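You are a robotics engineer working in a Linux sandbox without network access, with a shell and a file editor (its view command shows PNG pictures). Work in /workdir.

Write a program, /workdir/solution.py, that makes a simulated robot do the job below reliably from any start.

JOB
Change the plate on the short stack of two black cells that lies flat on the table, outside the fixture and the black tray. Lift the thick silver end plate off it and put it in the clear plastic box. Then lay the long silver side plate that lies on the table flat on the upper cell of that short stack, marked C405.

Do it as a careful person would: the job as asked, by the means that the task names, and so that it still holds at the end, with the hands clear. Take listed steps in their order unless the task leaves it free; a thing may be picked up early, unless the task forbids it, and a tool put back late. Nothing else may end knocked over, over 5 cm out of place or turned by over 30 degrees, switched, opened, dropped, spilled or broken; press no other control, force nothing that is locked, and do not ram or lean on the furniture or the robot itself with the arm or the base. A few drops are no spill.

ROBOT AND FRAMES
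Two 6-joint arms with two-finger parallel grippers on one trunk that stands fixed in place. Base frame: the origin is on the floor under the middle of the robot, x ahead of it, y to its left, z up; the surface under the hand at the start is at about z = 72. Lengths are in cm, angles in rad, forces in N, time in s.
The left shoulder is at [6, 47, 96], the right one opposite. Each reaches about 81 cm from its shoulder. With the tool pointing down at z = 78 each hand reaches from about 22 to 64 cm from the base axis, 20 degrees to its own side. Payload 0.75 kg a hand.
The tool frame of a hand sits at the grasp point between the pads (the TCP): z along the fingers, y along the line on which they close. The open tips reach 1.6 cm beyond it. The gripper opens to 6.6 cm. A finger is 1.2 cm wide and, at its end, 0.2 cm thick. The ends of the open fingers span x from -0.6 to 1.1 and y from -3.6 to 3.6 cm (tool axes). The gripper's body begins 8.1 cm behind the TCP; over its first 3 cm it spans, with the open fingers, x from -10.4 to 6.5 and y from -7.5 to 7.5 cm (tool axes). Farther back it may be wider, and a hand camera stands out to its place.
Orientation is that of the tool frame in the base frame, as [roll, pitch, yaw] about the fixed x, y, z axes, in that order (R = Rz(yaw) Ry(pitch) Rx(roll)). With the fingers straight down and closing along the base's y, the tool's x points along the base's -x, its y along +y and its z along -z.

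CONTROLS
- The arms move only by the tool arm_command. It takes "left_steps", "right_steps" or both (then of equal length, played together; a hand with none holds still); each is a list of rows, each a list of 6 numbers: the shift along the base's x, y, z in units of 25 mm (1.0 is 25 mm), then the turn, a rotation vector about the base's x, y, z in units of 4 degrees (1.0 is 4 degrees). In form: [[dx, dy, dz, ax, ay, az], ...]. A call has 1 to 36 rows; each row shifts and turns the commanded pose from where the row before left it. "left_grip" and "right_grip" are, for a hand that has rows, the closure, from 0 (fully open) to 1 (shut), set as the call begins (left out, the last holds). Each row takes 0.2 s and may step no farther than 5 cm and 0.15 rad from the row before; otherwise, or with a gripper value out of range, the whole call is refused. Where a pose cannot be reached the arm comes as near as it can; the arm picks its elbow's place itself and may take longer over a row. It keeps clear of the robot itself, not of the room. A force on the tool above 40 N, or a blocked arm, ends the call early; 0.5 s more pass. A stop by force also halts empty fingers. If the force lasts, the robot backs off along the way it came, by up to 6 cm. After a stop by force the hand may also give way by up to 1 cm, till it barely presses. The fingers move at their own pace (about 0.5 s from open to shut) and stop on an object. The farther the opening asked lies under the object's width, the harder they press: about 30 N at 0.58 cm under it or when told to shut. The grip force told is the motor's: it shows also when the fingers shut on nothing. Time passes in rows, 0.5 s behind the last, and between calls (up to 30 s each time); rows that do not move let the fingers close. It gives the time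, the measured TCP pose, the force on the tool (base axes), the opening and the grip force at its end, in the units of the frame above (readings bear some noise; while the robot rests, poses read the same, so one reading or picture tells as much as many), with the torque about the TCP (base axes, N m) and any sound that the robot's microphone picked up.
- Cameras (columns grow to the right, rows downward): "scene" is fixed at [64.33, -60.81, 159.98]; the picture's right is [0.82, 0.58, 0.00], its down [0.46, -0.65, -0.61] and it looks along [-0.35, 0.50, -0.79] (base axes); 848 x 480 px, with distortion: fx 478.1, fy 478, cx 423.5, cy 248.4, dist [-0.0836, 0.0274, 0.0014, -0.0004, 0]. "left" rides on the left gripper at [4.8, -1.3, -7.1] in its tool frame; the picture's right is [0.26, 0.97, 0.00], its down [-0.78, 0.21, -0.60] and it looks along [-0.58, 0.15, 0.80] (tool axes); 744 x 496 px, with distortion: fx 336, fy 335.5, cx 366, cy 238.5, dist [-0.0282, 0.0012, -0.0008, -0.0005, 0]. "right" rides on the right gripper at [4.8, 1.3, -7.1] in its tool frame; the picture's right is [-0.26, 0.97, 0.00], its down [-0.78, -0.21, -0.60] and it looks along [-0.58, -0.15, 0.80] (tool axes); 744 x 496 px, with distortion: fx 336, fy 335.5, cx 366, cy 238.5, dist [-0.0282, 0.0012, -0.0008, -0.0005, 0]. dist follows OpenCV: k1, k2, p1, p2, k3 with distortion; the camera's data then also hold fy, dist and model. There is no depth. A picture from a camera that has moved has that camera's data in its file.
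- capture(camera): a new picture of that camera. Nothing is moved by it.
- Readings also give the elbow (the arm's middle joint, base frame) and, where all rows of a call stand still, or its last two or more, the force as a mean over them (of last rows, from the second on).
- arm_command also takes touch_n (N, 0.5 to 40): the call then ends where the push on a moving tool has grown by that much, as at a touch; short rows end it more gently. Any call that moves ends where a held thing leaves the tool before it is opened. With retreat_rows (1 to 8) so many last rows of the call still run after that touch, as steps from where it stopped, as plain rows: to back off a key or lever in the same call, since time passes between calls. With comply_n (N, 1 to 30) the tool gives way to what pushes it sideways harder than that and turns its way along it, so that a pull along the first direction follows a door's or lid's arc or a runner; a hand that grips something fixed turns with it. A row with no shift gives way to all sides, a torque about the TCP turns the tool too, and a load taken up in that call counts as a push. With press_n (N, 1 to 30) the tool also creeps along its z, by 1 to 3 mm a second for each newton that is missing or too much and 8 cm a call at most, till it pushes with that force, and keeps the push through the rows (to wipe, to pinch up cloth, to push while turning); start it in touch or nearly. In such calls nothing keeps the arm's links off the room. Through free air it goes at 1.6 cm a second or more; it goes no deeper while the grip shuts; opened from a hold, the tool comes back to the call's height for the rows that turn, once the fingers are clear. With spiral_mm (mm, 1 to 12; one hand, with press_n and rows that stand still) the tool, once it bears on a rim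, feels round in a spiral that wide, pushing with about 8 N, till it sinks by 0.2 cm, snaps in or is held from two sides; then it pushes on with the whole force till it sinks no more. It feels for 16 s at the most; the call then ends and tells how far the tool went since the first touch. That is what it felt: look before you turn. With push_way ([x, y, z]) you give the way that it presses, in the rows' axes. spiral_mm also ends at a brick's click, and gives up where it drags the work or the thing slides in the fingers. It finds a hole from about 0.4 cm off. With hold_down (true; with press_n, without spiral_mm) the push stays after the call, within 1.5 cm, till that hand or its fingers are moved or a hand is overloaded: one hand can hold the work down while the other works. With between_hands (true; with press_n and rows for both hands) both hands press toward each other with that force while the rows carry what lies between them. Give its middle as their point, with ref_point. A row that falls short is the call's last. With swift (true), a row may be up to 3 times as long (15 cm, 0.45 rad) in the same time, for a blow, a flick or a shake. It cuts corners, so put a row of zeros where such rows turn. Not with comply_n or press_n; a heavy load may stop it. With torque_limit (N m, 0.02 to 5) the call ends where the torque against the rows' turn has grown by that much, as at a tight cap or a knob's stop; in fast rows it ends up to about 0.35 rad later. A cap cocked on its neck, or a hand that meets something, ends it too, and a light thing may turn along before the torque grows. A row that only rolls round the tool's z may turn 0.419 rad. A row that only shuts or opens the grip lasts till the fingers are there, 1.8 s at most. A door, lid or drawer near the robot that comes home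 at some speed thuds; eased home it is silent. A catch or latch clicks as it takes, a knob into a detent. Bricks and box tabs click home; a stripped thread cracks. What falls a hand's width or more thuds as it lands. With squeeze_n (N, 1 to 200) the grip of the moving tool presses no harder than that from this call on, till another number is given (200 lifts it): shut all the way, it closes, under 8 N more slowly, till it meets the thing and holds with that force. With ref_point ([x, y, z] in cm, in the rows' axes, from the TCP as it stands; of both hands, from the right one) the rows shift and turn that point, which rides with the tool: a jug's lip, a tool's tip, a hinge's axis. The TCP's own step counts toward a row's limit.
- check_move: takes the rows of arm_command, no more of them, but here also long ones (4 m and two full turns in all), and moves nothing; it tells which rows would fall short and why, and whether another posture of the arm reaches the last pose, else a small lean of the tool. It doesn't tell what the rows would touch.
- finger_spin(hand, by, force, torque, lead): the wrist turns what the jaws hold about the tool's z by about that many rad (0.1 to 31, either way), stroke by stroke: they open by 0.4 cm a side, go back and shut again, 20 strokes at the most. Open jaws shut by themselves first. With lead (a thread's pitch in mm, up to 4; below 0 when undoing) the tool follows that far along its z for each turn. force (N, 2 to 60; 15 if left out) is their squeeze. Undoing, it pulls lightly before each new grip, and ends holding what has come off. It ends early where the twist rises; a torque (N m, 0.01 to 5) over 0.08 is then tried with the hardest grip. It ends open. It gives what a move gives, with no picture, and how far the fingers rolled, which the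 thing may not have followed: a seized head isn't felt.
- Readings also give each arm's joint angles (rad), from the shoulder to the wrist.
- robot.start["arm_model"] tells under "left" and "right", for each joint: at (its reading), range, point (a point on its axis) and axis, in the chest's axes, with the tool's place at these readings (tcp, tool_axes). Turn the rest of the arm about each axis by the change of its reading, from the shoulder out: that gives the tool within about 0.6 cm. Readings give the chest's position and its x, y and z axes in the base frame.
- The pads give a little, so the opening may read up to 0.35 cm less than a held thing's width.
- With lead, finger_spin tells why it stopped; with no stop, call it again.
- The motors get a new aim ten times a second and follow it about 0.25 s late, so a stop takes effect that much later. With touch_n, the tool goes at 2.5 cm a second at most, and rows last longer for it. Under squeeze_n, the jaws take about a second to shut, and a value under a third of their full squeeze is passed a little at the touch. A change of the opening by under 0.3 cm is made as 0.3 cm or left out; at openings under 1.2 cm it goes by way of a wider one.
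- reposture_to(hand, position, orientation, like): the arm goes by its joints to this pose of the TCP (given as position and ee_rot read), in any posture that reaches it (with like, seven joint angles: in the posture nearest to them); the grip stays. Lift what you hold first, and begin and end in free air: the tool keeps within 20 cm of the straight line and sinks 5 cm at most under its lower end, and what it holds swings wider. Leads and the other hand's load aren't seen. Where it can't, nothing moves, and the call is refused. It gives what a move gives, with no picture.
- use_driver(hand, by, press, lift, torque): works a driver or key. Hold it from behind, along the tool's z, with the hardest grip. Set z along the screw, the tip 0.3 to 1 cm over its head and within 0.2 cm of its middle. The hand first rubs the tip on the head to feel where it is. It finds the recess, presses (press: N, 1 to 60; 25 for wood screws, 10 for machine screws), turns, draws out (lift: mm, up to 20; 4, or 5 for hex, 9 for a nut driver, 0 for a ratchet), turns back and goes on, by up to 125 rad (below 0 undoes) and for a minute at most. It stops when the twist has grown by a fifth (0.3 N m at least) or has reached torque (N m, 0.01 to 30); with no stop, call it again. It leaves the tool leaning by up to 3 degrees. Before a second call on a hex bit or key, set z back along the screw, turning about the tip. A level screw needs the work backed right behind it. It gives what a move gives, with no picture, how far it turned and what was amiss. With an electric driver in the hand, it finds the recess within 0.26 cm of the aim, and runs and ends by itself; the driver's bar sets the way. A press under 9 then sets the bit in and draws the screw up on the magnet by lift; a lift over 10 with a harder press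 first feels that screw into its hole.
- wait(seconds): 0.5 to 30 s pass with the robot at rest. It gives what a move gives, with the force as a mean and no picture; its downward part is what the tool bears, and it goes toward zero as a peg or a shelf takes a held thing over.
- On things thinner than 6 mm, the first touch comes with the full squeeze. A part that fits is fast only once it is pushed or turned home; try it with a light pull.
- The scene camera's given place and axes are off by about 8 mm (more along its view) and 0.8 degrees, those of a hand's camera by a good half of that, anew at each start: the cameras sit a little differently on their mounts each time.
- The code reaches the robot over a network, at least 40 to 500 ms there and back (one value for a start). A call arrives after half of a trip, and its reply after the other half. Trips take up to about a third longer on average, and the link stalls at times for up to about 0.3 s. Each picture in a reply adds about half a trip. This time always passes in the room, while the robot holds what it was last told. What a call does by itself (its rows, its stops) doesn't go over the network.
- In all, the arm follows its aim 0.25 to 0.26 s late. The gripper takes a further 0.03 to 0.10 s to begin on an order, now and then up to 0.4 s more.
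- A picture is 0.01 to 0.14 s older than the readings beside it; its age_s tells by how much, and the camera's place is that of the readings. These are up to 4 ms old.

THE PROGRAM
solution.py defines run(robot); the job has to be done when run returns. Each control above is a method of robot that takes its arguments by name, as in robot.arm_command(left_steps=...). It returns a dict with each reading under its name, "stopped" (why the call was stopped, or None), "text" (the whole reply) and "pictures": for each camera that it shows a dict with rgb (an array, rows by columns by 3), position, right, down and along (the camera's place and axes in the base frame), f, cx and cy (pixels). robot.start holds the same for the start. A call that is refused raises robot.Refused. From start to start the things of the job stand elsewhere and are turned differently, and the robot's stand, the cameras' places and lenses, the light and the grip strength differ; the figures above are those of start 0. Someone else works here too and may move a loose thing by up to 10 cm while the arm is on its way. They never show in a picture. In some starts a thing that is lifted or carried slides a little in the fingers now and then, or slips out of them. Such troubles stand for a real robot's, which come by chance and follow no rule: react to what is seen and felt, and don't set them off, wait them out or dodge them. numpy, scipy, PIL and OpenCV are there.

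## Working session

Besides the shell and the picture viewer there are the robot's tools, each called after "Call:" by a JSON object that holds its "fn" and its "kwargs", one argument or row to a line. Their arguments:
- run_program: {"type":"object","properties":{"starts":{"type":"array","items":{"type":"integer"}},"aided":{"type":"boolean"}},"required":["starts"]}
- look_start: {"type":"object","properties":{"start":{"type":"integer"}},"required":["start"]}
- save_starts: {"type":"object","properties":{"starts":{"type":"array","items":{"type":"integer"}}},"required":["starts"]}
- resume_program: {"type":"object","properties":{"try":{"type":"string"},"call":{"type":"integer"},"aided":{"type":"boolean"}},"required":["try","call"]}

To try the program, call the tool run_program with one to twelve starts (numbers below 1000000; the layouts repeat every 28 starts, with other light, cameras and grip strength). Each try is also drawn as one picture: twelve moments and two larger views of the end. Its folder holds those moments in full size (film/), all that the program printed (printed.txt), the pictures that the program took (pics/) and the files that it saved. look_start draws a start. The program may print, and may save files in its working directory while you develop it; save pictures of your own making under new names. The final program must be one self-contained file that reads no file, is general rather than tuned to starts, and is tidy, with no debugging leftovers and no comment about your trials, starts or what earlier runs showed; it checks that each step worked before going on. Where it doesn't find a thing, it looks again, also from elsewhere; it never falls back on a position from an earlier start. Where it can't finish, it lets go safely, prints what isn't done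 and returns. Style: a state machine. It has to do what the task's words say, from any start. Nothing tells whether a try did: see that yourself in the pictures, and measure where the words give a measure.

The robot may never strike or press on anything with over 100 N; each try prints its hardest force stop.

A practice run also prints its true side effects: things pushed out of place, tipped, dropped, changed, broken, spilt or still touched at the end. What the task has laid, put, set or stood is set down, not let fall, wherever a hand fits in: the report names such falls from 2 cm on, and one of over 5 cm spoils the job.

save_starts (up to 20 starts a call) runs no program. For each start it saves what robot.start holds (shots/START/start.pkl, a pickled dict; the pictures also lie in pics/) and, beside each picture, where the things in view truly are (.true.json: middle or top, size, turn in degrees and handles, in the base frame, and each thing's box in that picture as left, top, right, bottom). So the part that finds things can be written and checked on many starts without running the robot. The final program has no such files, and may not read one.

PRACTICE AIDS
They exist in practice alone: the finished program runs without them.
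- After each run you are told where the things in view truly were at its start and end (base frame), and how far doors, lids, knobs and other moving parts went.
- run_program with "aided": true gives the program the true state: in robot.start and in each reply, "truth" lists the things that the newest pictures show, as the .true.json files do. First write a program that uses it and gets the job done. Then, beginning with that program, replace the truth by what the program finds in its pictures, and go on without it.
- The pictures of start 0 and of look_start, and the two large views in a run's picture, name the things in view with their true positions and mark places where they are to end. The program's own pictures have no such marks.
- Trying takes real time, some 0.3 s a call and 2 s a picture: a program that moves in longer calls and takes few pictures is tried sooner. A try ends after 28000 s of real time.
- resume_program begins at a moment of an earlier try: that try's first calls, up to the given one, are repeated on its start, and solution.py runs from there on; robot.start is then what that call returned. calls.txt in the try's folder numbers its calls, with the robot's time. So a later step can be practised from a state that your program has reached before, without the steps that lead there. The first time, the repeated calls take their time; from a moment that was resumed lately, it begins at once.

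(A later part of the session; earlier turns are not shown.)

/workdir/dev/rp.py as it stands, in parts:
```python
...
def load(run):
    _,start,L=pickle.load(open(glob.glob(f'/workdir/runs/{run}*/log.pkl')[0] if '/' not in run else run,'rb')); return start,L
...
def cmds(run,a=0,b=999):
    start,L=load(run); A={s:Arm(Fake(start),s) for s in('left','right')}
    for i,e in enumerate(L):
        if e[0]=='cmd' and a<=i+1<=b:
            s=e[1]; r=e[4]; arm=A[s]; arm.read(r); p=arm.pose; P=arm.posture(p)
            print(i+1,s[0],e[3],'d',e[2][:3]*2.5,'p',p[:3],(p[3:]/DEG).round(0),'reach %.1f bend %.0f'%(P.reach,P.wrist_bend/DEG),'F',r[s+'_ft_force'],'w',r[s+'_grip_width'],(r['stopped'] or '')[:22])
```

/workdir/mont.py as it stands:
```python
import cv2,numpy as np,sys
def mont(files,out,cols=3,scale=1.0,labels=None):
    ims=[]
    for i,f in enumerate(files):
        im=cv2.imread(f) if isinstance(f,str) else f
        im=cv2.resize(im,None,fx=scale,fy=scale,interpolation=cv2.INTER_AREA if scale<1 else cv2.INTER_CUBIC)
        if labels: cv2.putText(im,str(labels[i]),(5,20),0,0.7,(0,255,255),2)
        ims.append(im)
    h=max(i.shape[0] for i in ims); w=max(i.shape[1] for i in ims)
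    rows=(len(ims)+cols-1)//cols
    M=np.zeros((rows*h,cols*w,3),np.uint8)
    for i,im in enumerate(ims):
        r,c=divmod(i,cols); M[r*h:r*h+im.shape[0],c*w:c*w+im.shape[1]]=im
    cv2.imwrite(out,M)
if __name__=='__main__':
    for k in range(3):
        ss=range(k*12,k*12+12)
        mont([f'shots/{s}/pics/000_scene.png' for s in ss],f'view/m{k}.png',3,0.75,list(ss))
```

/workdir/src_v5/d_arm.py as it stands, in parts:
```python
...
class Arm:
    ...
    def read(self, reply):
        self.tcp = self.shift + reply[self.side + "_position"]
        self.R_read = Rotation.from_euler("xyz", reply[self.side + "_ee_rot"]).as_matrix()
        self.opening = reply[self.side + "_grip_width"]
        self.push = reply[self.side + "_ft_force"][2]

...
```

```bash
cd /workdir; cat runs/032_start46/diag.txt | sed -n '/plan left/,$p' | grep -v " box \|end plate\|shift\|\[approach\|\[hover\|\[recover\|\[choose" | cut -c1-150 | tail -95; python3 -c "
exec(open('/workdir/dev/rp.py').read())
cmds('032_start46',106,120); cmds('032_start46',192,202)"
```

```text
    route ['[ 36.3 -23.8  77.3] [180.  30.   0.]'] 2 from [ 35.9 -23.8  80.7] [179.  32.   1.] R 46.3
[set_down] call 84 t 175
    lowered: off [0.3 0.1 1.2] [ 0.1 -0.3 -0.3]
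[survey] call 94 t 191
    #18 stack q0.75 s0.94 err [-1.   0.8 -0.2] -1
    #18 side plate q0.68 s1.00 err [-0.8  1.  -0.3] -0
    plan left c0.5 carry grip [-0.4 -5.3] pick [42.6 19.1 72.2] [-111.   40.    0.] place [52.9  3.3 81.2] [-6. 40.  0.] reach [45.3 54.7]
    #19 side plate q0.70 s0.81 err [-0.7  1.2  0.1] -0
    #20 side plate q0.67 s0.97 err [0.1 0.3 0.1] 2
    #21 side plate q0.62 s0.40 err [-0.6  1.4 -0.3] 0
[grasp] call 104 t 219
    lowered: off [ 0.4 -0.1 -0.1] [-0.2  0.1  0.9]
    shut 0.14
    #22 side plate q0.54 s0.40 err [-0.8  1.2  0.1] -0
    route ['[52.9  3.3 85.6] [-6. 45.  0.]'] 4 from [42.9 18.9 74.1] [-111.   45.    0.] R 45.9
[lift] call 113 t 231
[carry] call 115 t 236
   STOP 117 stopped in row 4 (left hand): the held thing left the tool; the commanded pose is now the 
Setback: the part slipped out of the fingers.
[survey] call 120 t 245
    #23 stack q0.74 s0.70 err [-1.   0.7 -0.3] -1
    #23 side plate q0.63 s1.00 err [-0.8  0.6 -0.7] -1
    plan left c0.7 carry grip [-0.4 -5.3] pick [44.5 11.  72.2] [-116.   45.    0.] place [52.9  3.3 81.2] [-6. 45.  0.] reach [51.9 54.7]
    #24 side plate q0.64 s0.91 err [-0.8  0.7 -0.6] -1
    #25 side plate q0.67 s0.95 err [-0.9  0.9  0.1] 0
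    #26 side plate q0.63 s0.40 err [-0.5  1.3 -0.1] -1
[grasp] call 130 t 272
    lowered: off [ 0.2 -0.1 -0.1] [0.3 0.4 0.3]
    shut 0.14
    #27 side plate q0.44 s0.40 err [-0.7  1.1 -0. ] 0
    route ['[52.9  3.3 85.6] [-6. 45.  0.]'] 4 from [43.3 10.  74.1] [-126.   45.    0.] R 53.5
[lift] call 140 t 285
   STOP 142 stopped in row 7 (left hand): the held thing left the tool; the commanded pose is now the 
Setback: the part slipped out of the fingers.
[survey] call 145 t 296
    #28 stack q0.75 s0.94 err [-1.   0.8 -0.3] -1
    #28 side plate q0.63 s1.00 err [-0.9  1.  -0.3] -0
    plan left c0.8 carry grip [0.4 5.3] pick [34.6 16.9 72.2] [61. 45.  0.] place [52.9  3.3 81.2] [-6. 45.  0.] reach [50.3 54.8]
    #29 side plate q0.63 s1.00 err [-0.9  0.9 -0.4] -0
    #30 side plate q0.73 s0.93 err [-1.   1.3  0.1] 0
    #31 side plate q0.54 s0.40 err [-0.7  0.9 -0.2] 1
[grasp] call 155 t 329
    lowered: off [ 0.2  0.  -0. ] [ 0.6  0.4 -1. ]
    shut 0.14
    #32 side plate q0.64 s0.61 err [-0.8  1.2  0.1] -1
    route ['[52.9  3.3 85.6] [-6. 45.  0.]'] 3 from [34.9 17.  74.1] [61. 45.  0.] R 50.2
[lift] call 164 t 341
[carry] call 166 t 346
   STOP 167 stopped in row 5 (left hand): the held thing left the tool; the commanded pose is now the 
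Setback: the part slipped out of the fingers.
[survey] call 170 t 353
    #33 stack q0.75 s0.91 err [-1.   0.9 -0.2] -1
    #33 side plate q0.64 s1.00 err [-0.9  0.7 -0.7] -1
    plan left c0.9 carry grip [-0.4 -5.3] pick [41.1 11.1 72.2] [-119.   45.    0.] place [52.9  3.3 81.2] [-6. 45.  0.] reach [49.8 55.2]
    #34 side plate q0.64 s0.91 err [-0.9  0.8 -0.5] -1
    #35 side plate q0.67 s0.95 err [-1.   1.4  0.2] -0
    #36 side plate q0.64 s0.40 err [-0.4  1.2 -0.1] -1
[grasp] call 181 t 384
    lowered: off [ 0.1 -0.2 -0.1] [ 0.5  0.2 -0.4]
    shut 0.14
    #37 side plate q0.50 s0.40 err [-0.8  1.2  0. ] -0
    route ['[52.9  3.3 85.6] [-6. 45.  0.]'] 4 from [41.3 10.9 74.1] [-119.   45.    0.] R 49.8
[lift] call 190 t 396
[carry] call 192 t 401
[aim] call 196 t 415
    load q0.45 err [-1.1  1.6  2.6] -1 true tilt 6
    #38 stack q0.74 s0.94 err [-1.   0.9 -0.2] -1
    route ['[52.9  3.3 85.6] [-7. 45.  0.]'] 2 from [52.4  4.9 93.1] [-8. 46.  4.] R 55.4
[set_down] call 197 t 415
   STOP 199 stopped in row 9 (left hand): the held thing left the tool; the commanded pose is now the 
Setback: the part slipped out of the fingers.
[survey] call 202 t 428
    #39 stack NONE q0.52
    #39 side plate q0.56 s0.94 err [-1.   1.2 -0. ] -1
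    plan left c1.0 carry grip [ 1.6 -5.3] pick [50.8  4.1 81.2] [-7. 40.  0.] place [51.   3.5 81.2] [-6. 40.  0.] reach [54.1 54.9]
    #40 side plate q0.56 s0.94 err [-1.   1.2 -0. ] -1
    #41 side plate q0.63 s0.99 err [-0.8  1.8  0.4] -1
    #42 side plate q0.61 s0.40 err [-1.1  1.1 -0.4] -1
[grasp] call 213 t 461
    lowered: off [-0.1 -0.  -0. ] [ 0.2  0.1 -0.2]
    shut 0.14
    #43 side plate q0.57 s0.57 err [-1.   1.3  0. ] -1
    route ['[51.   3.5 86.6] [-6. 40.  0.]'] 2 from [50.8  4.1 84.2] [-7. 40.  0.] R 53.8
[lift] call 223 t 474
[carry] call 225 t 480
[aim] call 226 t 482
    load q0.53 err [-1.   1.2  0.6] -0 true tilt 2
    #44 stack q0.60 s0.65 err [-0.9  0.9 -0.3] -0
    route ['[50.9  3.6 86.6] [-6. 40.  0.]'] 2 from [51.   4.1 86.5] [-7. 40.  0.] R 54.3
[set_down] call 227 t 482
    lowered: off [0.1 0.1 0. ] [ 0.5  0.1 -0.1]
[survey] call 238 t 500
    #45 stack NONE q0.54
    #45 side plate q0.56 s0.94 err [-1.   1.2 -0. ] -1
[finish] call 242 t 510
106 l 2 d [ 0.26  0.31 -1.9 ] p [43.22 17.88 75.38] [-115.   46.    3.] reach 45.3 bend 59 F [-9.0, 4.0, 6.1] w 3.16 
107 l 2 d [ 0.17  0.04 -1.53] p [43.32 17.94 73.89] [-114.   45.    3.] reach 45.5 bend 58 F [-14.2, 5.0, 7.0] w 3.16 
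108 l 1 d [ 0.07 -0.01 -0.6 ] p [43.31 17.96 73.21] [-114.   45.    3.] reach 45.7 bend 58 F [-12.5, 3.7, 7.4] w 3.16 
109 l 1 d [ 0.08 -0.03 -0.6 ] p [43.52 17.9  72.65] [-114.   45.    3.] reach 45.9 bend 57 F [-13.0, 5.3, 7.7] w 3.16 
110 l 1 d [-0.13  0.03 -0.6 ] p [43.73 17.81 72.31] [-115.   45.    4.] reach 45.9 bend 57 F [-1.3, 1.1, 6.6] w 3.16 
111 l 1 d [-0.31  0.11 -0.6 ] p [43.76 17.8  72.29] [-115.   45.    4.] reach 45.9 bend 57 F [-3.7, 3.5, 11.3] w 3.16 
112 l 4 d [0. 0. 0.] p [43.72 17.78 72.28] [-114.   45.    3.] reach 46.0 bend 57 F [-6.7, 3.1, 13.4] w 0.14 
114 l 3 d [0. 0. 3.] p [42.81 18.35 72.68] [-113.   45.    1.] reach 45.5 bend 58 F [14.5, -5.8, -13.0] w 0.14 
115 l 3 d [ 0.87 -0.53  2.09] p [43.36 17.91 74.44] [-114.   45.    2.] reach 45.6 bend 59 F [-1.0, 0.0, -9.8] w 0.14 
116 l 9 d [ 0.19 -6.45 17.35] p [44.53 11.35 91.26] [-114.   45.    3.] reach 50.0 bend 70 F [-0.9, 0.9, -11.7] w 0.14 
117 l 13 d [ 6.51 -2.06  0.52] p [46.29  9.78 92.16] [-104.   44.    4.] reach 49.6 bend 61 F [-11.2, 5.9, -3.3] w 0.0 stopped in row 4 (left
118 l 4 d [0. 0. 0.] p [46.33  9.73 92.22] [-104.   45.    4.] reach 49.6 bend 61 F [-3.3, 0.2, 0.1] w 1.39 
119 l 5 d [-1.1   0.59  6.5 ] p [45.39 10.25 97.16] [-102.   44.    2.] reach 50.4 bend 67 F [-1.9, -0.5, -8.6] w 1.39 
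120 l 4 d [0. 0. 0.] p [45.41 10.27 97.34] [-103.   44.    2.] reach 50.5 bend 67 F [2.0, -1.1, -6.8] w 6.61 
192 l 3 d [ 0.59 -0.58  2.39] p [42.18  9.72 74.68] [-122.   45.    3.] reach 49.8 bend 62 F [13.7, -8.5, -12.2] w 0.14 
193 l 10 d [ 1.46  2.42 17.13] p [44.08 11.71 91.58] [-122.   46.    2.] reach 51.6 bend 78 F [-2.0, 0.2, -10.4] w 0.14 
194 l 17 d [ 7.05 -3.09  0.23] p [51.96  8.71 91.65] [-68.  43.   6.] reach 48.4 bend 31 F [16.3, -9.7, -5.3] w 0.14 
195 l 3 d [-0.3   0.06  0.14] p [51.6   8.54 91.92] [-66.  45.   3.] reach 47.6 bend 30 F [17.6, -13.0, -5.1] w 0.14 
196 l 27 d [ 1.41 -6.14 -0.11] p [53.31  3.25 93.32] [-11.  47.   7.] reach 55.4 bend 55 F [-13.9, 20.1, -4.0] w 0.14 
198 l 4 d [-0.19 -0.52  0.01] p [52.95  2.34 92.91] [-11.  45.   4.] reach 55.4 bend 53 F [5.7, -10.6, 0.4] w 0.14 
199 l 15 d [ 0.89 -0.7  -7.1 ] p [53.47  1.86 90.65] [-9. 46.  2.] reach 55.2 bend 49 F [3.0, -3.6, 0.9] w 0.0 stopped in row 9 (left
200 l 4 d [0. 0. 0.] p [53.47  1.86 90.64] [-9. 46.  1.] reach 55.1 bend 49 F [2.2, -4.7, 0.4] w 1.39 
201 l 12 d [-0.59  0.78  6.5 ] p [52.89  2.73 95.11] [-10.  45.   3.] reach 55.7 bend 55 F [-2.1, 2.4, -8.8] w 1.39 
202 l 4 d [0. 0. 0.] p [52.92  2.7  95.52] [-11.  45.   3.] reach 55.9 bend 56 F [3.4, -5.9, -4.2] w 6.61 
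```

View /workdir/runs/032_start46/film.png

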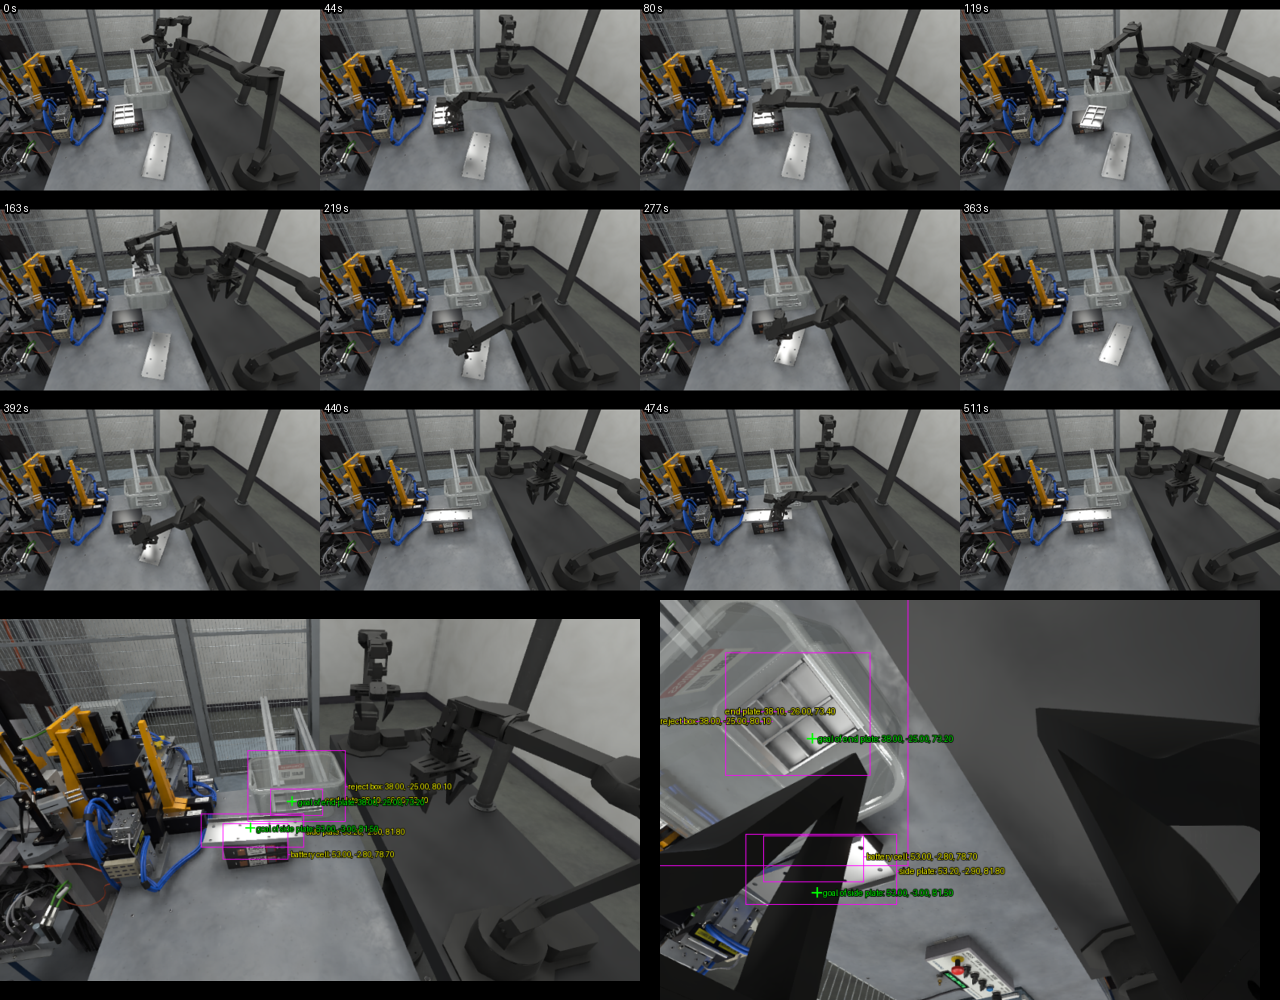

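```bash
cd /workdir; cat > dev/sl2.py <<'EOF'
exec(open('/workdir/dev/rp.py').read())
import os,re
rows=[]
for d in sorted(glob.glob('/workdir/runs/0[234]*_*')):
    run=os.path.basename(d)
    if run<(sys.argv[1] if len(sys.argv)>1 else '029') or not os.path.exists(d+'/log.pkl'): continue
    start,L=load(run); txt=open(d+'/diag.txt').read(); out=[]
    for m in re.finditer(r'lowered: off \[([^\]]*)\][^\n]*\n(?:   STOP[^\n]*\n)?    shut ([\d.]+)\n(?:    [^\n]*\n)*?\[(lift|draw)\] call (\d+) t (\d+)',txt):
        c=int(m[4]); above=float(m[1].split()[2]); w=float(m[2])
        e=[e for e in L[:c] if e[0]=='cmd'][-1]; s=e[1]; F=e[4][s+'_grip_force']; t0=e[4]['t']; z0=e[4][s+'_position'][2]; res=''; first=None
        for e in L[c:]:
            if e[0]!='cmd': continue
            if first is None: first=e[4]['t']-0.2*e[3]-0.5
            if e[4][s+'_grip_width']<0.07: res='SLIP@%.0fs/%.0fcm'%(e[4]['t']-first,e[4][s+'_position'][2]-z0); break
            if e[4][s+'_grip_width']>w+0.5: break
        if m[3]=='lift': out.append('%s%s %.0fN %+.1f %s'%('E' if w>0.4 else 'S',s[0],F,above,res)); rows.append((w>0.4,F,above,bool(res),run))
    print(run,' | '.join(out))
EOF
python3 dev/sl2.py
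```

```text
029_start10 Er 21N +0.4  | Sl 21N +0.2 
029_start12 Er 32N +0.3 SLIP@6s/3cm | Er 33N +0.3  | Sl 33N -0.1 
029_start13 Er 33N -0.1  | Sl 33N +0.1  | Sr 33N -0.1 
029_start14 Er 33N -0.2  | Sl 33N -0.3 
029_start15 Er 33N -0.6  | Sl 33N +1.0 
029_start16 Er 33N +0.6  | Sl 33N +1.0 
029_start17 Er 27N +0.2  | Sl 27N +0.2 SLIP@2s/2cm | Sl 27N -0.0 
029_start9 Er 33N -0.1  | Sl 33N +0.3 SLIP@4s/3cm | Sl 33N +0.5  | Sl 34N +0.9 
030_start12 Er 32N +0.2  | Sl 33N -0.1  | Sr 32N +0.2 
030_start18 Er 22N +0.0  | Sl 22N +0.3 
030_start19 El 33N +0.1  | Er 33N +0.1  | Sl 32N -0.1 SLIP@3s/4cm | Sl 33N -0.4 SLIP@14s/2cm | Sl 33N +0.4 
030_start2 Er 33N -0.1  | Sl 33N +0.4 
030_start20 Er 33N +0.4  | Sl 33N +0.8  | Sl 33N +0.5 
030_start21 Er 23N -0.3  | Sl 23N +0.1  | Sr 23N -0.1 
030_start22 Er 24N +0.3  | Sl 24N -0.2  | Sr 24N +0.3 
030_start23 Er 33N -0.3 SLIP@7s/3cm | Er 33N -0.4  | Sl 33N +0.3 SLIP@3s/3cm | Sl 33N +0.4 SLIP@12s/16cm | Sl 33N +0.1 
030_start24 Er 33N -0.6  | Sl 33N +0.3 SLIP@9s/6cm | Sl 33N +0.4 
030_start25 El 31N +0.2 SLIP@5s/4cm | El 31N +0.2  | Er 31N -0.0  | Sl 31N +0.3 
030_start26 Er 23N -0.3  | Sl 23N -0.2 
030_start27 Er 33N +0.3  | Sl 33N +0.2  | Sl 33N +0.3 
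031_start28 Er 32N +0.1  | Sl 32N +0.2  | Sr 32N +0.1 
031_start29 Er 33N +0.4  | Sl 33N +0.0 
031_start30 Er 27N -0.1  | Sl 27N +0.4 
031_start31 El 29N +0.3  | Er 29N +0.7  | Sl 29N +0.5  | Sl 29N +0.3 
031_start32 Er 29N +0.5  | Sl 30N +0.3 
031_start33 Er 24N +0.9 SLIP@7s/2cm | Er 25N +0.1  | Sl 24N -0.2 
031_start34 Er 26N +0.2  | Sr 26N +0.1 
031_start35 Er 22N +0.1  | Sl 22N -0.4  | Sr 22N +0.1 
031_start36 Er 33N +0.2  | Sl 32N -0.6  | Sr 33N +0.3 
031_start37 Er 32N +0.2  | Sl 32N +0.9  | Sl 32N +0.4 
031_start38 Er 22N -0.2  | Sl 22N +0.4 
031_start39 Er 28N +0.6  | Sl 26N -0.0  | Sl 27N -0.0 
032_start40 Er 29N +0.2 SLIP@12s/17cm | Er 29N +0.1 SLIP@5s/13cm | Er 29N +0.1  | Sl 29N -0.7  | Sl 29N -0.2 SLIP@4s/9cm | Sl 29N -0.2 SLIP@5s/12cm | Sl 29N -0.1 SLIP@3s/4cm | Sl 29N -0.2 
032_start41 Er 30N -0.0  | Sl 30N +0.1  | Sr 30N +0.0 SLIP@5s/15cm | Sr 30N +0.1 
032_start42 Er 33N -0.7  | Sl 33N +0.2 
032_start43 Er 30N +0.4  | Sl 30N +0.2 
032_start44 Er 25N +0.7  | Sl 25N -0.1 
032_start45 Er 33N +0.5  | Sl 33N +0.1  | Sl 33N +0.7 
032_start46 Er 33N +0.4  | Sl 33N -0.1 SLIP@7s/20cm | Sl 33N -0.1 SLIP@4s/3cm | Sl 33N -0.0 SLIP@4s/9cm | Sl 33N -0.1 SLIP@22s/18cm | Sl 33N -0.0 
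032_start47 El 30N -0.6  | Er 30N +0.9  | Sl 30N -0.3 
032_start48 Er 24N -0.1  | Sl 24N +0.7  | Sl 24N +0.2 
032_start49 Er 33N -0.5  | Sl 33N +0.9 
032_start50 Er 20N -0.3  | Sl 20N +0.2  | Sr 21N -0.2 
032_start51 Er 19N +0.1 SLIP@6s/3cm | Er 20N +0.1  | Sl 20N +0.3  | Sr 20N -0.0 
```

```bash
cd /workdir; wc -l src/*; cat src/f_job.py
```

```text
   73 src/a_head.py
  119 src/b_shapes.py
  262 src/c_vision.py
  217 src/d_arm.py
  265 src/e_plan.py
  494 src/f_job.py
 1430 total

# ---------------------------------------------------------------- the job

STACK_TOP = TABLE + STACK.size[2]
BOX_FLOOR = TABLE + 0.4
BUTTON_TOP = TABLE + 8
WORK_AREA = (22, 76, -52, 50)
LOOKOUT_AREA = (34, 62, -40, 36)
CONSOLE_AREA = (30, 75, 25, 62)
LOOKOUTS = {END_PLATE: (50, -3), STACK: (54, -3), BOX: (40, -26), SIDE_PLATE: (46, 22)}  # where a search begins
WEAK, FAIR, GOOD, SURE = 0.32, 0.365, 0.41, 0.5  # match qualities
ATTEMPTS, VISITS = 14, 40  # how many setbacks are borne, and how often a state may come round


def spots_on(thing, rows):
    """Rows of (x, y, z, yaw, cost) in a thing's frame, as spots in the base frame."""
    rows = np.array(rows)
    return np.c_[thing.world(rows[:, :3]), rows[:, 3] + thing.yaw, rows[:, 4]]


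def apart(a, b):
    """The distance between two places, seen from above."""
    return length(a[..., :2] - b[..., :2])


def alike(thing, other, distance):
    return (other is not None and thing.leaning == other.leaning and apart(thing.position, other.position) < distance
            and abs(thing.position[2] - other.position[2]) < 5.5
            and abs(wrap(thing.yaw - other.yaw, math.pi)) < (4 + 1.5 * distance) * DEG)


def best_of(matches, known, spread):
    """The most convincing match, if any. It takes less to confirm a thing's known place than to find it elsewhere."""
    def weight(match):
        return match.evidence * (1.25 if alike(match.thing, known, 3) else 0.9 if match.thing.leaning else 1)

    def credible(match):
        if alike(match.thing, known, 4.5):
            return match.quality > (FAIR if close else GOOD)
        return match.quality > SURE if close else match.quality > GOOD and match.share > 0.5

    close = spread is CLOSE_SPREAD
    matches = sorted((m for m in matches if Rotation.from_matrix(m.turn).magnitude() < 11 * DEG), key=weight, reverse=True)
    faint = [m for m in matches[:1] if m.quality > WEAK and alike(m.thing, known, 4.5)
             and spread is SCENE_SPREAD and known.shape is not STACK]
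    return next(itertools.chain(faint, filter(credible, matches)), None)


def along_sight(camera, point, z):
    """The point at a height that a camera sees in the same direction as the given one."""
    ray = point - camera.position
    return point + ray * (z - point[2]) / ray[2]


class Job:
    """The state machine. Each state is a method that returns the next one."""

    def __init__(self, robot):
        self.robot = robot
        self.arms = [Arm(robot, "left"), Arm(robot, "right")]
        self.things = {}  # by shape, in the frame in which the scene camera sees them
        self.button = None
        self.shape = self.leg = self.launch = self.stops = None
        self.retakes = 0  # tries left to set a fallen part down anew
        self.failures = []  # the state and the leg of each setback

    def run(self):
        state, visits = self.survey, Counter()
        while state:
            visits[state] += 1
            try:
                if visits[state] > VISITS:
                    raise Setback("the job isn't getting on")
                state = state()
            except Setback as setback:
                print(f"Setback: {setback}.")
                self.failures.append((state, self.leg))
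                state = self.recover if len(self.failures) <= ATTEMPTS + 2 else self.give_up

    # ---- seeing

    def scene_view(self):
        view = View(self.robot.capture(camera="scene")["pictures"]["scene"])
        return view.without([body for arm in self.arms for body in arm.bodies()], 4)

    def hand_view(self, arm):
        view = View(self.robot.capture(camera=arm.side)["pictures"][arm.side], arm.tcp)
        view.camera.position += arm.shift
        view.camera = view.camera.turned(arm.R @ arm.R_read.T)
        return view.without(arm.fingers(), 14)

    def regions(self, shape, area):
        """The parts of an area in which a shape could be, each with the height at which it would lie."""
        regions = [(overlap(area, WORK_AREA), TABLE)]
        if shape in HANDLING:
            stack = self.things.get(STACK)
            regions.append((overlap(area, around(stack.position, 10) if stack else WORK_AREA), STACK_TOP))
        return [(area, z) for area, z in regions if (area[::2] < area[1::2]).all()]

    def level(self, thing):
        """The height of what a thing lies on."""
        if thing.shape in (STACK, BOX):
            return TABLE
        if thing.position[2] > (TABLE + STACK_TOP) / 2:
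            return STACK_TOP
        return BOX_FLOOR if BOX in self.things and self.in_box(thing) else TABLE

    def match(self, view, shape, spread, area=None):
        """Where a view shows a shape: at its last known place, unless it fits clearly better elsewhere."""
        known, eye = self.things.get(shape), view.camera.position
        for other in self.things.values():
            behind = known and length(other.middle - eye) > length(known.middle - eye) - 3
            if other.shape not in (shape, BOX) and not (behind and (other.shape is STACK or spread is CLOSE_SPREAD)):
                view = view.without([other.world(other.shape.corners)], 2)
        if shape is STACK and known:
            unmoved = Matcher(view, known, spread / 4).best(600)
            if unmoved.quality > SURE or unmoved.share < 0.6:
                return unmoved if unmoved.share > 0.6 else None
        area = around(known.position, 13) if area is None else area
        matches = [Matcher(view, known, LEANING_SPREAD if known.leaning else spread).best(3000)] if known else []
        matches += search(view, shape, self.regions(shape, area), spread)
        if spread is AFAR_SPREAD and shape in HANDLING:
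            matches += search_leaning(view, shape, overlap(area, WORK_AREA))
        if shape is STACK and known:  # it has few edges, so it counts as moved only where it fits clearly better
            matches = [m for m in matches if m.quality > max(SURE, unmoved.quality + 0.05)] or [unmoved]
        return best_of(matches, known, spread)

    def notice(self, scene, shape, area=None):
        """Note where the scene camera sees a shape lie level; gives the quality of the match, or 0."""
        if shape in self.things and self.things[shape].leaning:
            return 0
        match = self.match(scene, shape, SCENE_SPREAD, area)
        if match:
            position = along_sight(scene.camera, match.thing.position, self.level(match.thing))
            self.things[shape] = Thing(shape, position, rz(match.thing.yaw))
        return match.quality if match else 0

    def inspect(self, arm, shape, spread, drift, area=None):
        """Measure a shape with a hand's camera; tells whether it is seen.

        Up to `drift`, a difference from its known place is put down to the arm's readings, which are corrected.
        """
        match = self.match(self.hand_view(arm), shape, spread, area)
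        if not match:
            return False
        seen, thing = match.thing, self.things.get(shape)
        if seen.leaning:
            self.things[shape] = seen
            return True
        if not alike(seen, thing, drift):
            thing = Thing(shape, np.r_[seen.position[:2], self.level(seen)], rz(seen.yaw))
        turn = rz(wrap(thing.yaw - seen.yaw, math.pi))
        if not arm.correct(thing.position + turn @ (arm.tcp - seen.position), turn @ match.turn @ arm.R):
            return False
        self.things[shape] = thing
        return True

    def look_from_above(self, place):
        """Hold the nearer hand high over a place on the table; gives its arm."""
        arm = self.arms[int(place[1] < -2)]
        span = place - arm.shoulder[:2]
        bearing = math.atan2(span[1], span[0])
        x, y, _ = arm.shoulder + max(length(span) - 19, 26) * unit(bearing)
        self.travel(arm, arm.within_reach(np.array([x, y, TABLE + 27, bearing, -12 * DEG, 0]), 53))
        return arm

    def look_for(self, shape):
        """Search for a shape with the hands' cameras: round its last known place, then round its part of the table."""
        middles = [thing.position[:2] for thing in self.things.values() if thing.shape is shape] + [LOOKOUTS[shape]]
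        ring = 13 * unit(len(self.failures) + np.array([3, 2, 4, 1, 5, 0]) * math.pi / 3)[:, :2]
        for place in [middle + offset for middle in middles for offset in [np.zeros(2), *ring]]:
            place = np.clip(place, LOOKOUT_AREA[::2], LOOKOUT_AREA[1::2])
            with contextlib.suppress(NoWay):
                if self.inspect(self.look_from_above(place), shape, AFAR_SPREAD, 0, around(place, 18)):
                    return
        raise Setback(f"the {shape.name} isn't to be seen")

    def find(self, scene, shape):
        """Locate a shape if it is new or has just been handled; otherwise only see whether it has been moved."""
        known, plate = shape in self.things, self.things.get(END_PLATE)
        if known and (self.notice(scene, shape) or shape is not self.shape):
            return
        beneath = shape is STACK and plate.position[2] == STACK_TOP
        if not self.notice(scene, shape, around(plate.position, 3) if beneath else WORK_AREA):
            self.look_for(shape)
            self.notice(scene, shape)

    def check_load(self, scene):
        """Correct the arm's readings and the grip by where the scene camera sees the held part."""
        arm, grip = self.leg[:2]
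        match = Matcher(scene, self.held(), CARRIED_SPREAD).best(4000)
        if match.quality > FAIR:
            seen = match.thing.world(grip[:3])
            sight, error = seen - scene.camera.position, seen - arm.pose[:3]
            error -= sight * (error @ sight) / (sight @ sight)  # the picture tells little about the distance
            arm.correct(arm.tcp + error * [1, 1, 0], arm.R)
            self.leg = self.leg._replace(grip=grip._replace(heading=arm.pose[3] - match.thing.yaw))

    def held(self, highest=np.inf):
        """The part as the hand holds it, or below that if it can't be so high."""
        x, y, z, yaw = held_spot(self.leg.arm.pose, self.leg.grip)
        return Thing(self.shape, [x, y, min(z, highest)], rz(yaw))

    # ---- moving

    def room(self, arm, load=None):
        """An arm's surroundings, for the empty hand or with a shape as its load."""
        obstacles = [TABLE_TOP, PLATFORM, TRUNK, Block((13, -28 * arm.outward, 200), (9, 20))]
        obstacles += [obstacle_of(thing) for shape, thing in self.things.items() if shape is not load]
        if STACK in self.things:  # the fixture and its hoses stand behind the stack
            middle = self.things[STACK].position
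            obstacles += [Block(middle + [51, -23, 130], (30, 40)), Block(middle + [44, -42, 7], (30, 40))]
        if self.button is not None:  # the console, and its row of controls
            obstacles += [Block(self.button + [2.5, 11, -2.5], (8.5, 19)), Block(self.button + [0, 11, 1.5], (4, 15))]
        return Room(arm, obstacles, HANDLING[load].reach if load else FREE_REACH)

    def park(self, arm):
        rest = np.r_[arm.shift + [13, 24 * arm.outward, TABLE + 32], -75 * DEG * arm.outward, 0, 0]
        if length(arm.pose[:3] - rest[:3]) > 5:
            self.go(arm, rest, 3)

    def go(self, arm, pose, tolerance):
        stops = self.room(arm).route(arm.pose, pose)
        if stops is None:
            raise NoWay(f"the {arm.side} arm has no clear way")
        for stop in stops[:-1]:
            arm.move(stop, 2)
        arm.move(pose, tolerance)

    def travel(self, arm, pose):
        """Move an empty hand, with the other one out of the way."""
        for other in self.arms:
            if other is not arm:
                self.park(other)
        self.go(arm, pose, 1.5)

    def let_go(self, arm):
        arm.grip(arm.opening + 1.4)
        arm.follow(raised(arm.pose, 3), 3.5)
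        arm.grip(FULL_OPENING)

    # ---- choosing

    def destinations(self):
        """Where the part is to end, and where on the table it may be set down on the way, to be taken anew."""
        stack, shifts = self.things[STACK], (-1.0, -0.5, 0, 0.5, 1.0)
        if self.shape is END_PLATE:
            goals = spots_on(self.things[BOX], [[x, 0, BOX_FLOOR - TABLE, yaw, (x / 3) ** 2]
                                                for x, yaw in grid(range(-2, 3), (0, math.pi))])
        else:
            goals = spots_on(stack, [[x, y, STACK.size[2], yaw * DEG + half, (yaw / 15) ** 2 + x * x + y * y]
                                     for x, y, yaw, half in grid(shifts, shifts, range(-40, 41, 5), (0, math.pi))])
        stages = grid(range(30, 59, 4), range(-8, 33, 4), [TABLE], np.arange(0, 360, 15) * DEG, [3])
        rooms = self.rooms()
        goals = rooms[0].resting(self.shape, goals)
        return np.r_[goals, onward(rooms, self.shape, stages, goals)]

    def rooms(self):
        return [self.room(arm, self.shape) for arm in self.arms]

    def options(self):
        """The legs that could come next."""
        part, rooms = self.things[self.shape], self.rooms()
        spots = self.destinations()
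        if part.leaning:
            return legs(rooms, part, onward(rooms, self.shape, downhill(part), spots), False)
        options = legs(rooms, part, spots, True)
        if self.shape is END_PLATE:
            options += legs(rooms, part, onward(rooms, self.shape, slides(part.spot, 6.5) + [0, 0, 0, 0, 1], spots), False)
        return options

    def passable(self, leg):
        """Whether there is a clear way for the hand to the part, and for the part to its spot."""
        arm, grip, pick = leg[:3]
        room = self.room(arm, self.shape)
        if leg.carried and not room.carry_route(self.shape, grip, room.launch(self.shape, grip, pick), leg.spot):
            return False
        return bool(self.room(arm).route(self.viewpoint(leg), self.hovering(leg)))

    def plan(self):
        """Choose the arm, the grip and the spot for the part's next move; tells whether it starts as it did before."""
        def cost(leg):
            return leg.cost - same_start(leg, self.leg) + 0.7 * sum(same_start(leg, failed) for _, failed in self.failures)

        for leg in sorted(self.options(), key=cost)[:25]:
            if self.passable(leg):
                kept, self.leg = same_start(leg, self.leg), leg
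                return kept
        raise Setback(f"there is no safe way to move the {self.shape.name}")

    def reroute(self, first):
        """Choose the spot for the part in the hand, and the stops on the way there from a pose."""
        leg, room, spots = self.leg, self.room(self.leg.arm, self.shape), self.destinations()
        change = apart(spots, leg.spot) / 15 + abs(wrap(spots[:, 3] - leg.spot[3])) / 2
        costs = room.place_costs(spots, leg.grip)[:, 0] + change
        for i in np.argsort(costs)[:min(12, np.isfinite(costs).sum())]:
            self.leg, self.stops = leg._replace(spot=spots[i]), room.carry_route(self.shape, leg.grip, first, spots[i])
            if self.stops:
                return
        raise Setback(f"there is no clear way for the {self.shape.name}")

    def hovering(self, leg):
        return self.room(leg.arm).over(leg.pick, 4.5, self.things[self.shape].normal)

    def viewpoint(self, leg):
        """A pose, headed about as for the grip, from which the hand's camera sees all of the part."""
        thing = self.things[self.shape]
        farther, turn, lean = grid((0, 4, 8, 14), np.arange(-60, 61, 15) * DEG, np.arange(0, 41, 10) * DEG).T
        poses = np.c_[np.zeros((len(lean), 3)), leg.pick[3] + turn, lean, 0 * lean]
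        distance = 10 + 0.9 * thing.shape.size[0] + farther
        poses[:, :3] = thing.position - np.einsum("nij,nj->ni", orientation(poses), LENS + distance[:, None] * SIGHT - TIP)
        room = self.room(leg.arm)
        cost = room.pose_cost(poses, FREE_REACH - 1.5) + 16 * np.maximum(1 - room.hand_gap(poses) / 7, 0) ** 2
        return poses[np.argmin(cost + farther / 15 + turn ** 2 + 2 * lean ** 2)]

    # ---- what is done

    def in_box(self, thing):
        inside = self.things[BOX].local(thing.position)
        return abs(inside[0]) < 10 and abs(inside[1]) < 7 and inside[2] < 3

    def boxed(self):
        return END_PLATE in self.things and BOX in self.things and self.in_box(self.things[END_PLATE])

    def laid(self):
        plate, stack = self.things.get(SIDE_PLATE), self.things.get(STACK)
        return bool(plate and stack) and apart(plate.position, stack.position) < 2.2 and plate.position[2] == STACK_TOP

    # ---- states

    def survey(self):
        """With both hands out of the way, find the things of the job and the console beside them."""
        for arm in self.arms:
            self.park(arm)
        scene = self.scene_view()
        for shape in (END_PLATE, STACK, BOX, SIDE_PLATE):
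            self.find(scene, shape)
        if self.button is None:
            self.button = red_button(scene, CONSOLE_AREA, BUTTON_TOP)
        if self.button is None:
            self.button = red_button(self.hand_view(self.look_from_above((52, 44))), CONSOLE_AREA, BUTTON_TOP)
        return self.choose

    def choose(self):
        """Take on the next part; one that has fallen is set down anew wherever it has landed."""
        if self.retakes:
            self.retakes -= 1
        else:
            self.shape = END_PLATE if not self.boxed() else SIDE_PLATE if not self.laid() else None
        if self.shape is None:
            return self.finish
        self.leg = None
        self.plan()
        return self.approach

    def approach(self):
        """Look at the part from a little way off, with the hand that is to take it."""
        for _ in range(4):
            arm, part = self.leg.arm, self.things[self.shape]
            self.travel(arm, self.viewpoint(self.leg))
            self.notice(self.scene_view(), self.shape)
            if alike(part, self.things[self.shape], 3) and not self.inspect(arm, self.shape, AFAR_SPREAD, 4.5):
                raise Setback(f"the {self.shape.name} isn't where it was")
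            self.plan()
            if self.leg.arm is arm and alike(part, self.things[self.shape], 3):
                return self.hover
        raise Setback(f"the {self.shape.name} can't be approached")

    def hover(self):
        """Hold the fingers over the grip, and correct their place by close looks."""
        arm = self.leg.arm
        for _ in range(4):
            part = self.things[self.shape]
            self.go(arm, self.hovering(self.leg), 0.6)
            way = part.position - arm.tcp
            if not self.inspect(arm, self.shape, CLOSE_SPREAD, 3.5) or not alike(part, self.things[self.shape], 3):
                raise Setback(f"the {self.shape.name} isn't under the hand")
            kept = self.plan()
            if self.leg.arm is not arm:
                return self.approach
            if kept and length(self.things[self.shape].position - arm.tcp - way) < 1.2:
                return self.grasp
        raise Setback(f"the hand doesn't settle over the {self.shape.name}")

    def grasp(self):
        (arm, grip, pick), part = self.leg[:3], self.things[self.shape]
        arm.grip(grip.width + 3)
        arm.move(raised(pick, 2.8, part.normal), 0.25)
        above = arm.lower(pick, part.normal)
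        if above > 1.1:
            raise Setback("the fingers landed on something")
        arm.grip(0)
        if not max(EMPTY, grip.width - 0.4) < arm.opening < grip.width + 0.4:
            raise Setback(f"the fingers missed the {self.shape.name}")
        self.leg = self.leg._replace(grip=grip._replace(z=grip.z + above))
        if not part.leaning:
            self.things[self.shape] = self.held()
        if self.notice(self.scene_view(), self.shape) > SURE and not alike(self.things[self.shape], self.held(), 3.5):
            raise Setback(f"the fingers hold the {self.shape.name} in the wrong place")
        arm.loaded = True
        if not self.leg.carried:
            return self.flatten if part.leaning else self.draw
        self.launch = self.room(arm, self.shape).launch(self.shape, self.leg.grip, np.r_[arm.pose[:3], pick[3:]])
        self.reroute(self.launch)
        return self.lift

    def flatten(self):
        """Draw a leaning part off its support and lay it on the table."""
        arm, place = self.leg.arm, hand_pose(self.leg.spot, self.leg.grip)
        arm.follow(np.r_[place[:2], arm.pose[2:]], 1.5)
        arm.follow(raised(place, 1.5))
        arm.lower(place)
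        return self.release

    def draw(self):
        """Shift a part that lies out of reach for lifting to where it can be lifted."""
        arm, place = self.leg.arm, hand_pose(self.leg.spot, self.leg.grip)
        arm.follow(raised(place, 1.5))
        if not arm.is_at(place, 1):
            arm.follow(place)
        return self.release

    def lift(self):
        self.leg.arm.take_up(3)
        self.leg.arm.follow(self.launch, HANDLING[self.shape].slack - 3)
        return self.carry

    def carry(self):
        for stop in self.stops:
            self.leg.arm.move(stop, 1.2)
            if apart(stop, self.stops[-1]) < 6:
                return self.aim

    def aim(self):
        """From over the spot, see where the part and the things round it really are."""
        arm, scene = self.leg.arm, self.scene_view()
        self.check_load(scene)
        self.things[self.shape] = self.held()
        target = self.things[BOX if self.shape is END_PLATE else STACK]
        self.notice(scene, target.shape)
        self.reroute(arm.pose)
        still = alike(target, self.things[target.shape], 1.5)
        return self.set_down if still and apart(arm.pose, self.stops[-1]) < 10 else self.carry

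    def set_down(self):
        arm, place = self.leg.arm, hand_pose(self.leg.spot, self.leg.grip)
        for stop in self.stops:
            arm.move(stop, 0.5)
        if arm.lower(place) > 1.8 + 0.5 * min(3, sum(state == self.set_down for state, _ in self.failures)):
            arm.follow(raised(arm.pose, 3), HANDLING[self.shape].slack)
            raise Setback(f"the {self.shape.name} met something on the way down")
        return self.release

    def release(self):
        self.things[self.shape] = self.held(self.leg.spot[2])
        self.retakes = 0
        self.let_go(self.leg.arm)
        return self.survey

    def recover(self):
        """Go on with a part that has left its place; otherwise let go and begin again from a fresh look."""
        state, patient = self.failures[-1][0], len(self.failures) < ATTEMPTS
        for arm in self.arms:
            if arm.loaded and patient and state in (self.lift, self.carry, self.aim, self.set_down):
                return self.lift if state == self.lift else self.aim
            if arm.loaded:
                arm.lower(np.r_[arm.pose[:2], TABLE, arm.pose[3:]])
            if arm.closure == 1:
                self.things[self.shape] = self.held(STACK_TOP)
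                if self.held().position[2] > self.leg.spot[2] + 1.5:
                    self.retakes = 3
            if arm.closure > 0:
                self.let_go(arm)
        return self.survey if patient else self.give_up

    def finish(self):
        for arm in self.arms:
            self.park(arm)
        print("Done: the end plate is in the box and the side plate lies on the stack.")

    def give_up(self):
        for arm in self.arms:
            with contextlib.suppress(Setback):
                if arm.closure > 0:
                    self.let_go(arm)
                self.park(arm)
        if not self.boxed():
            print("Not done: the end plate isn't in the box.")
        if not self.laid():
            print("Not done: the side plate isn't laid on the stack.")


def run(robot):
    Job(robot).run()
```

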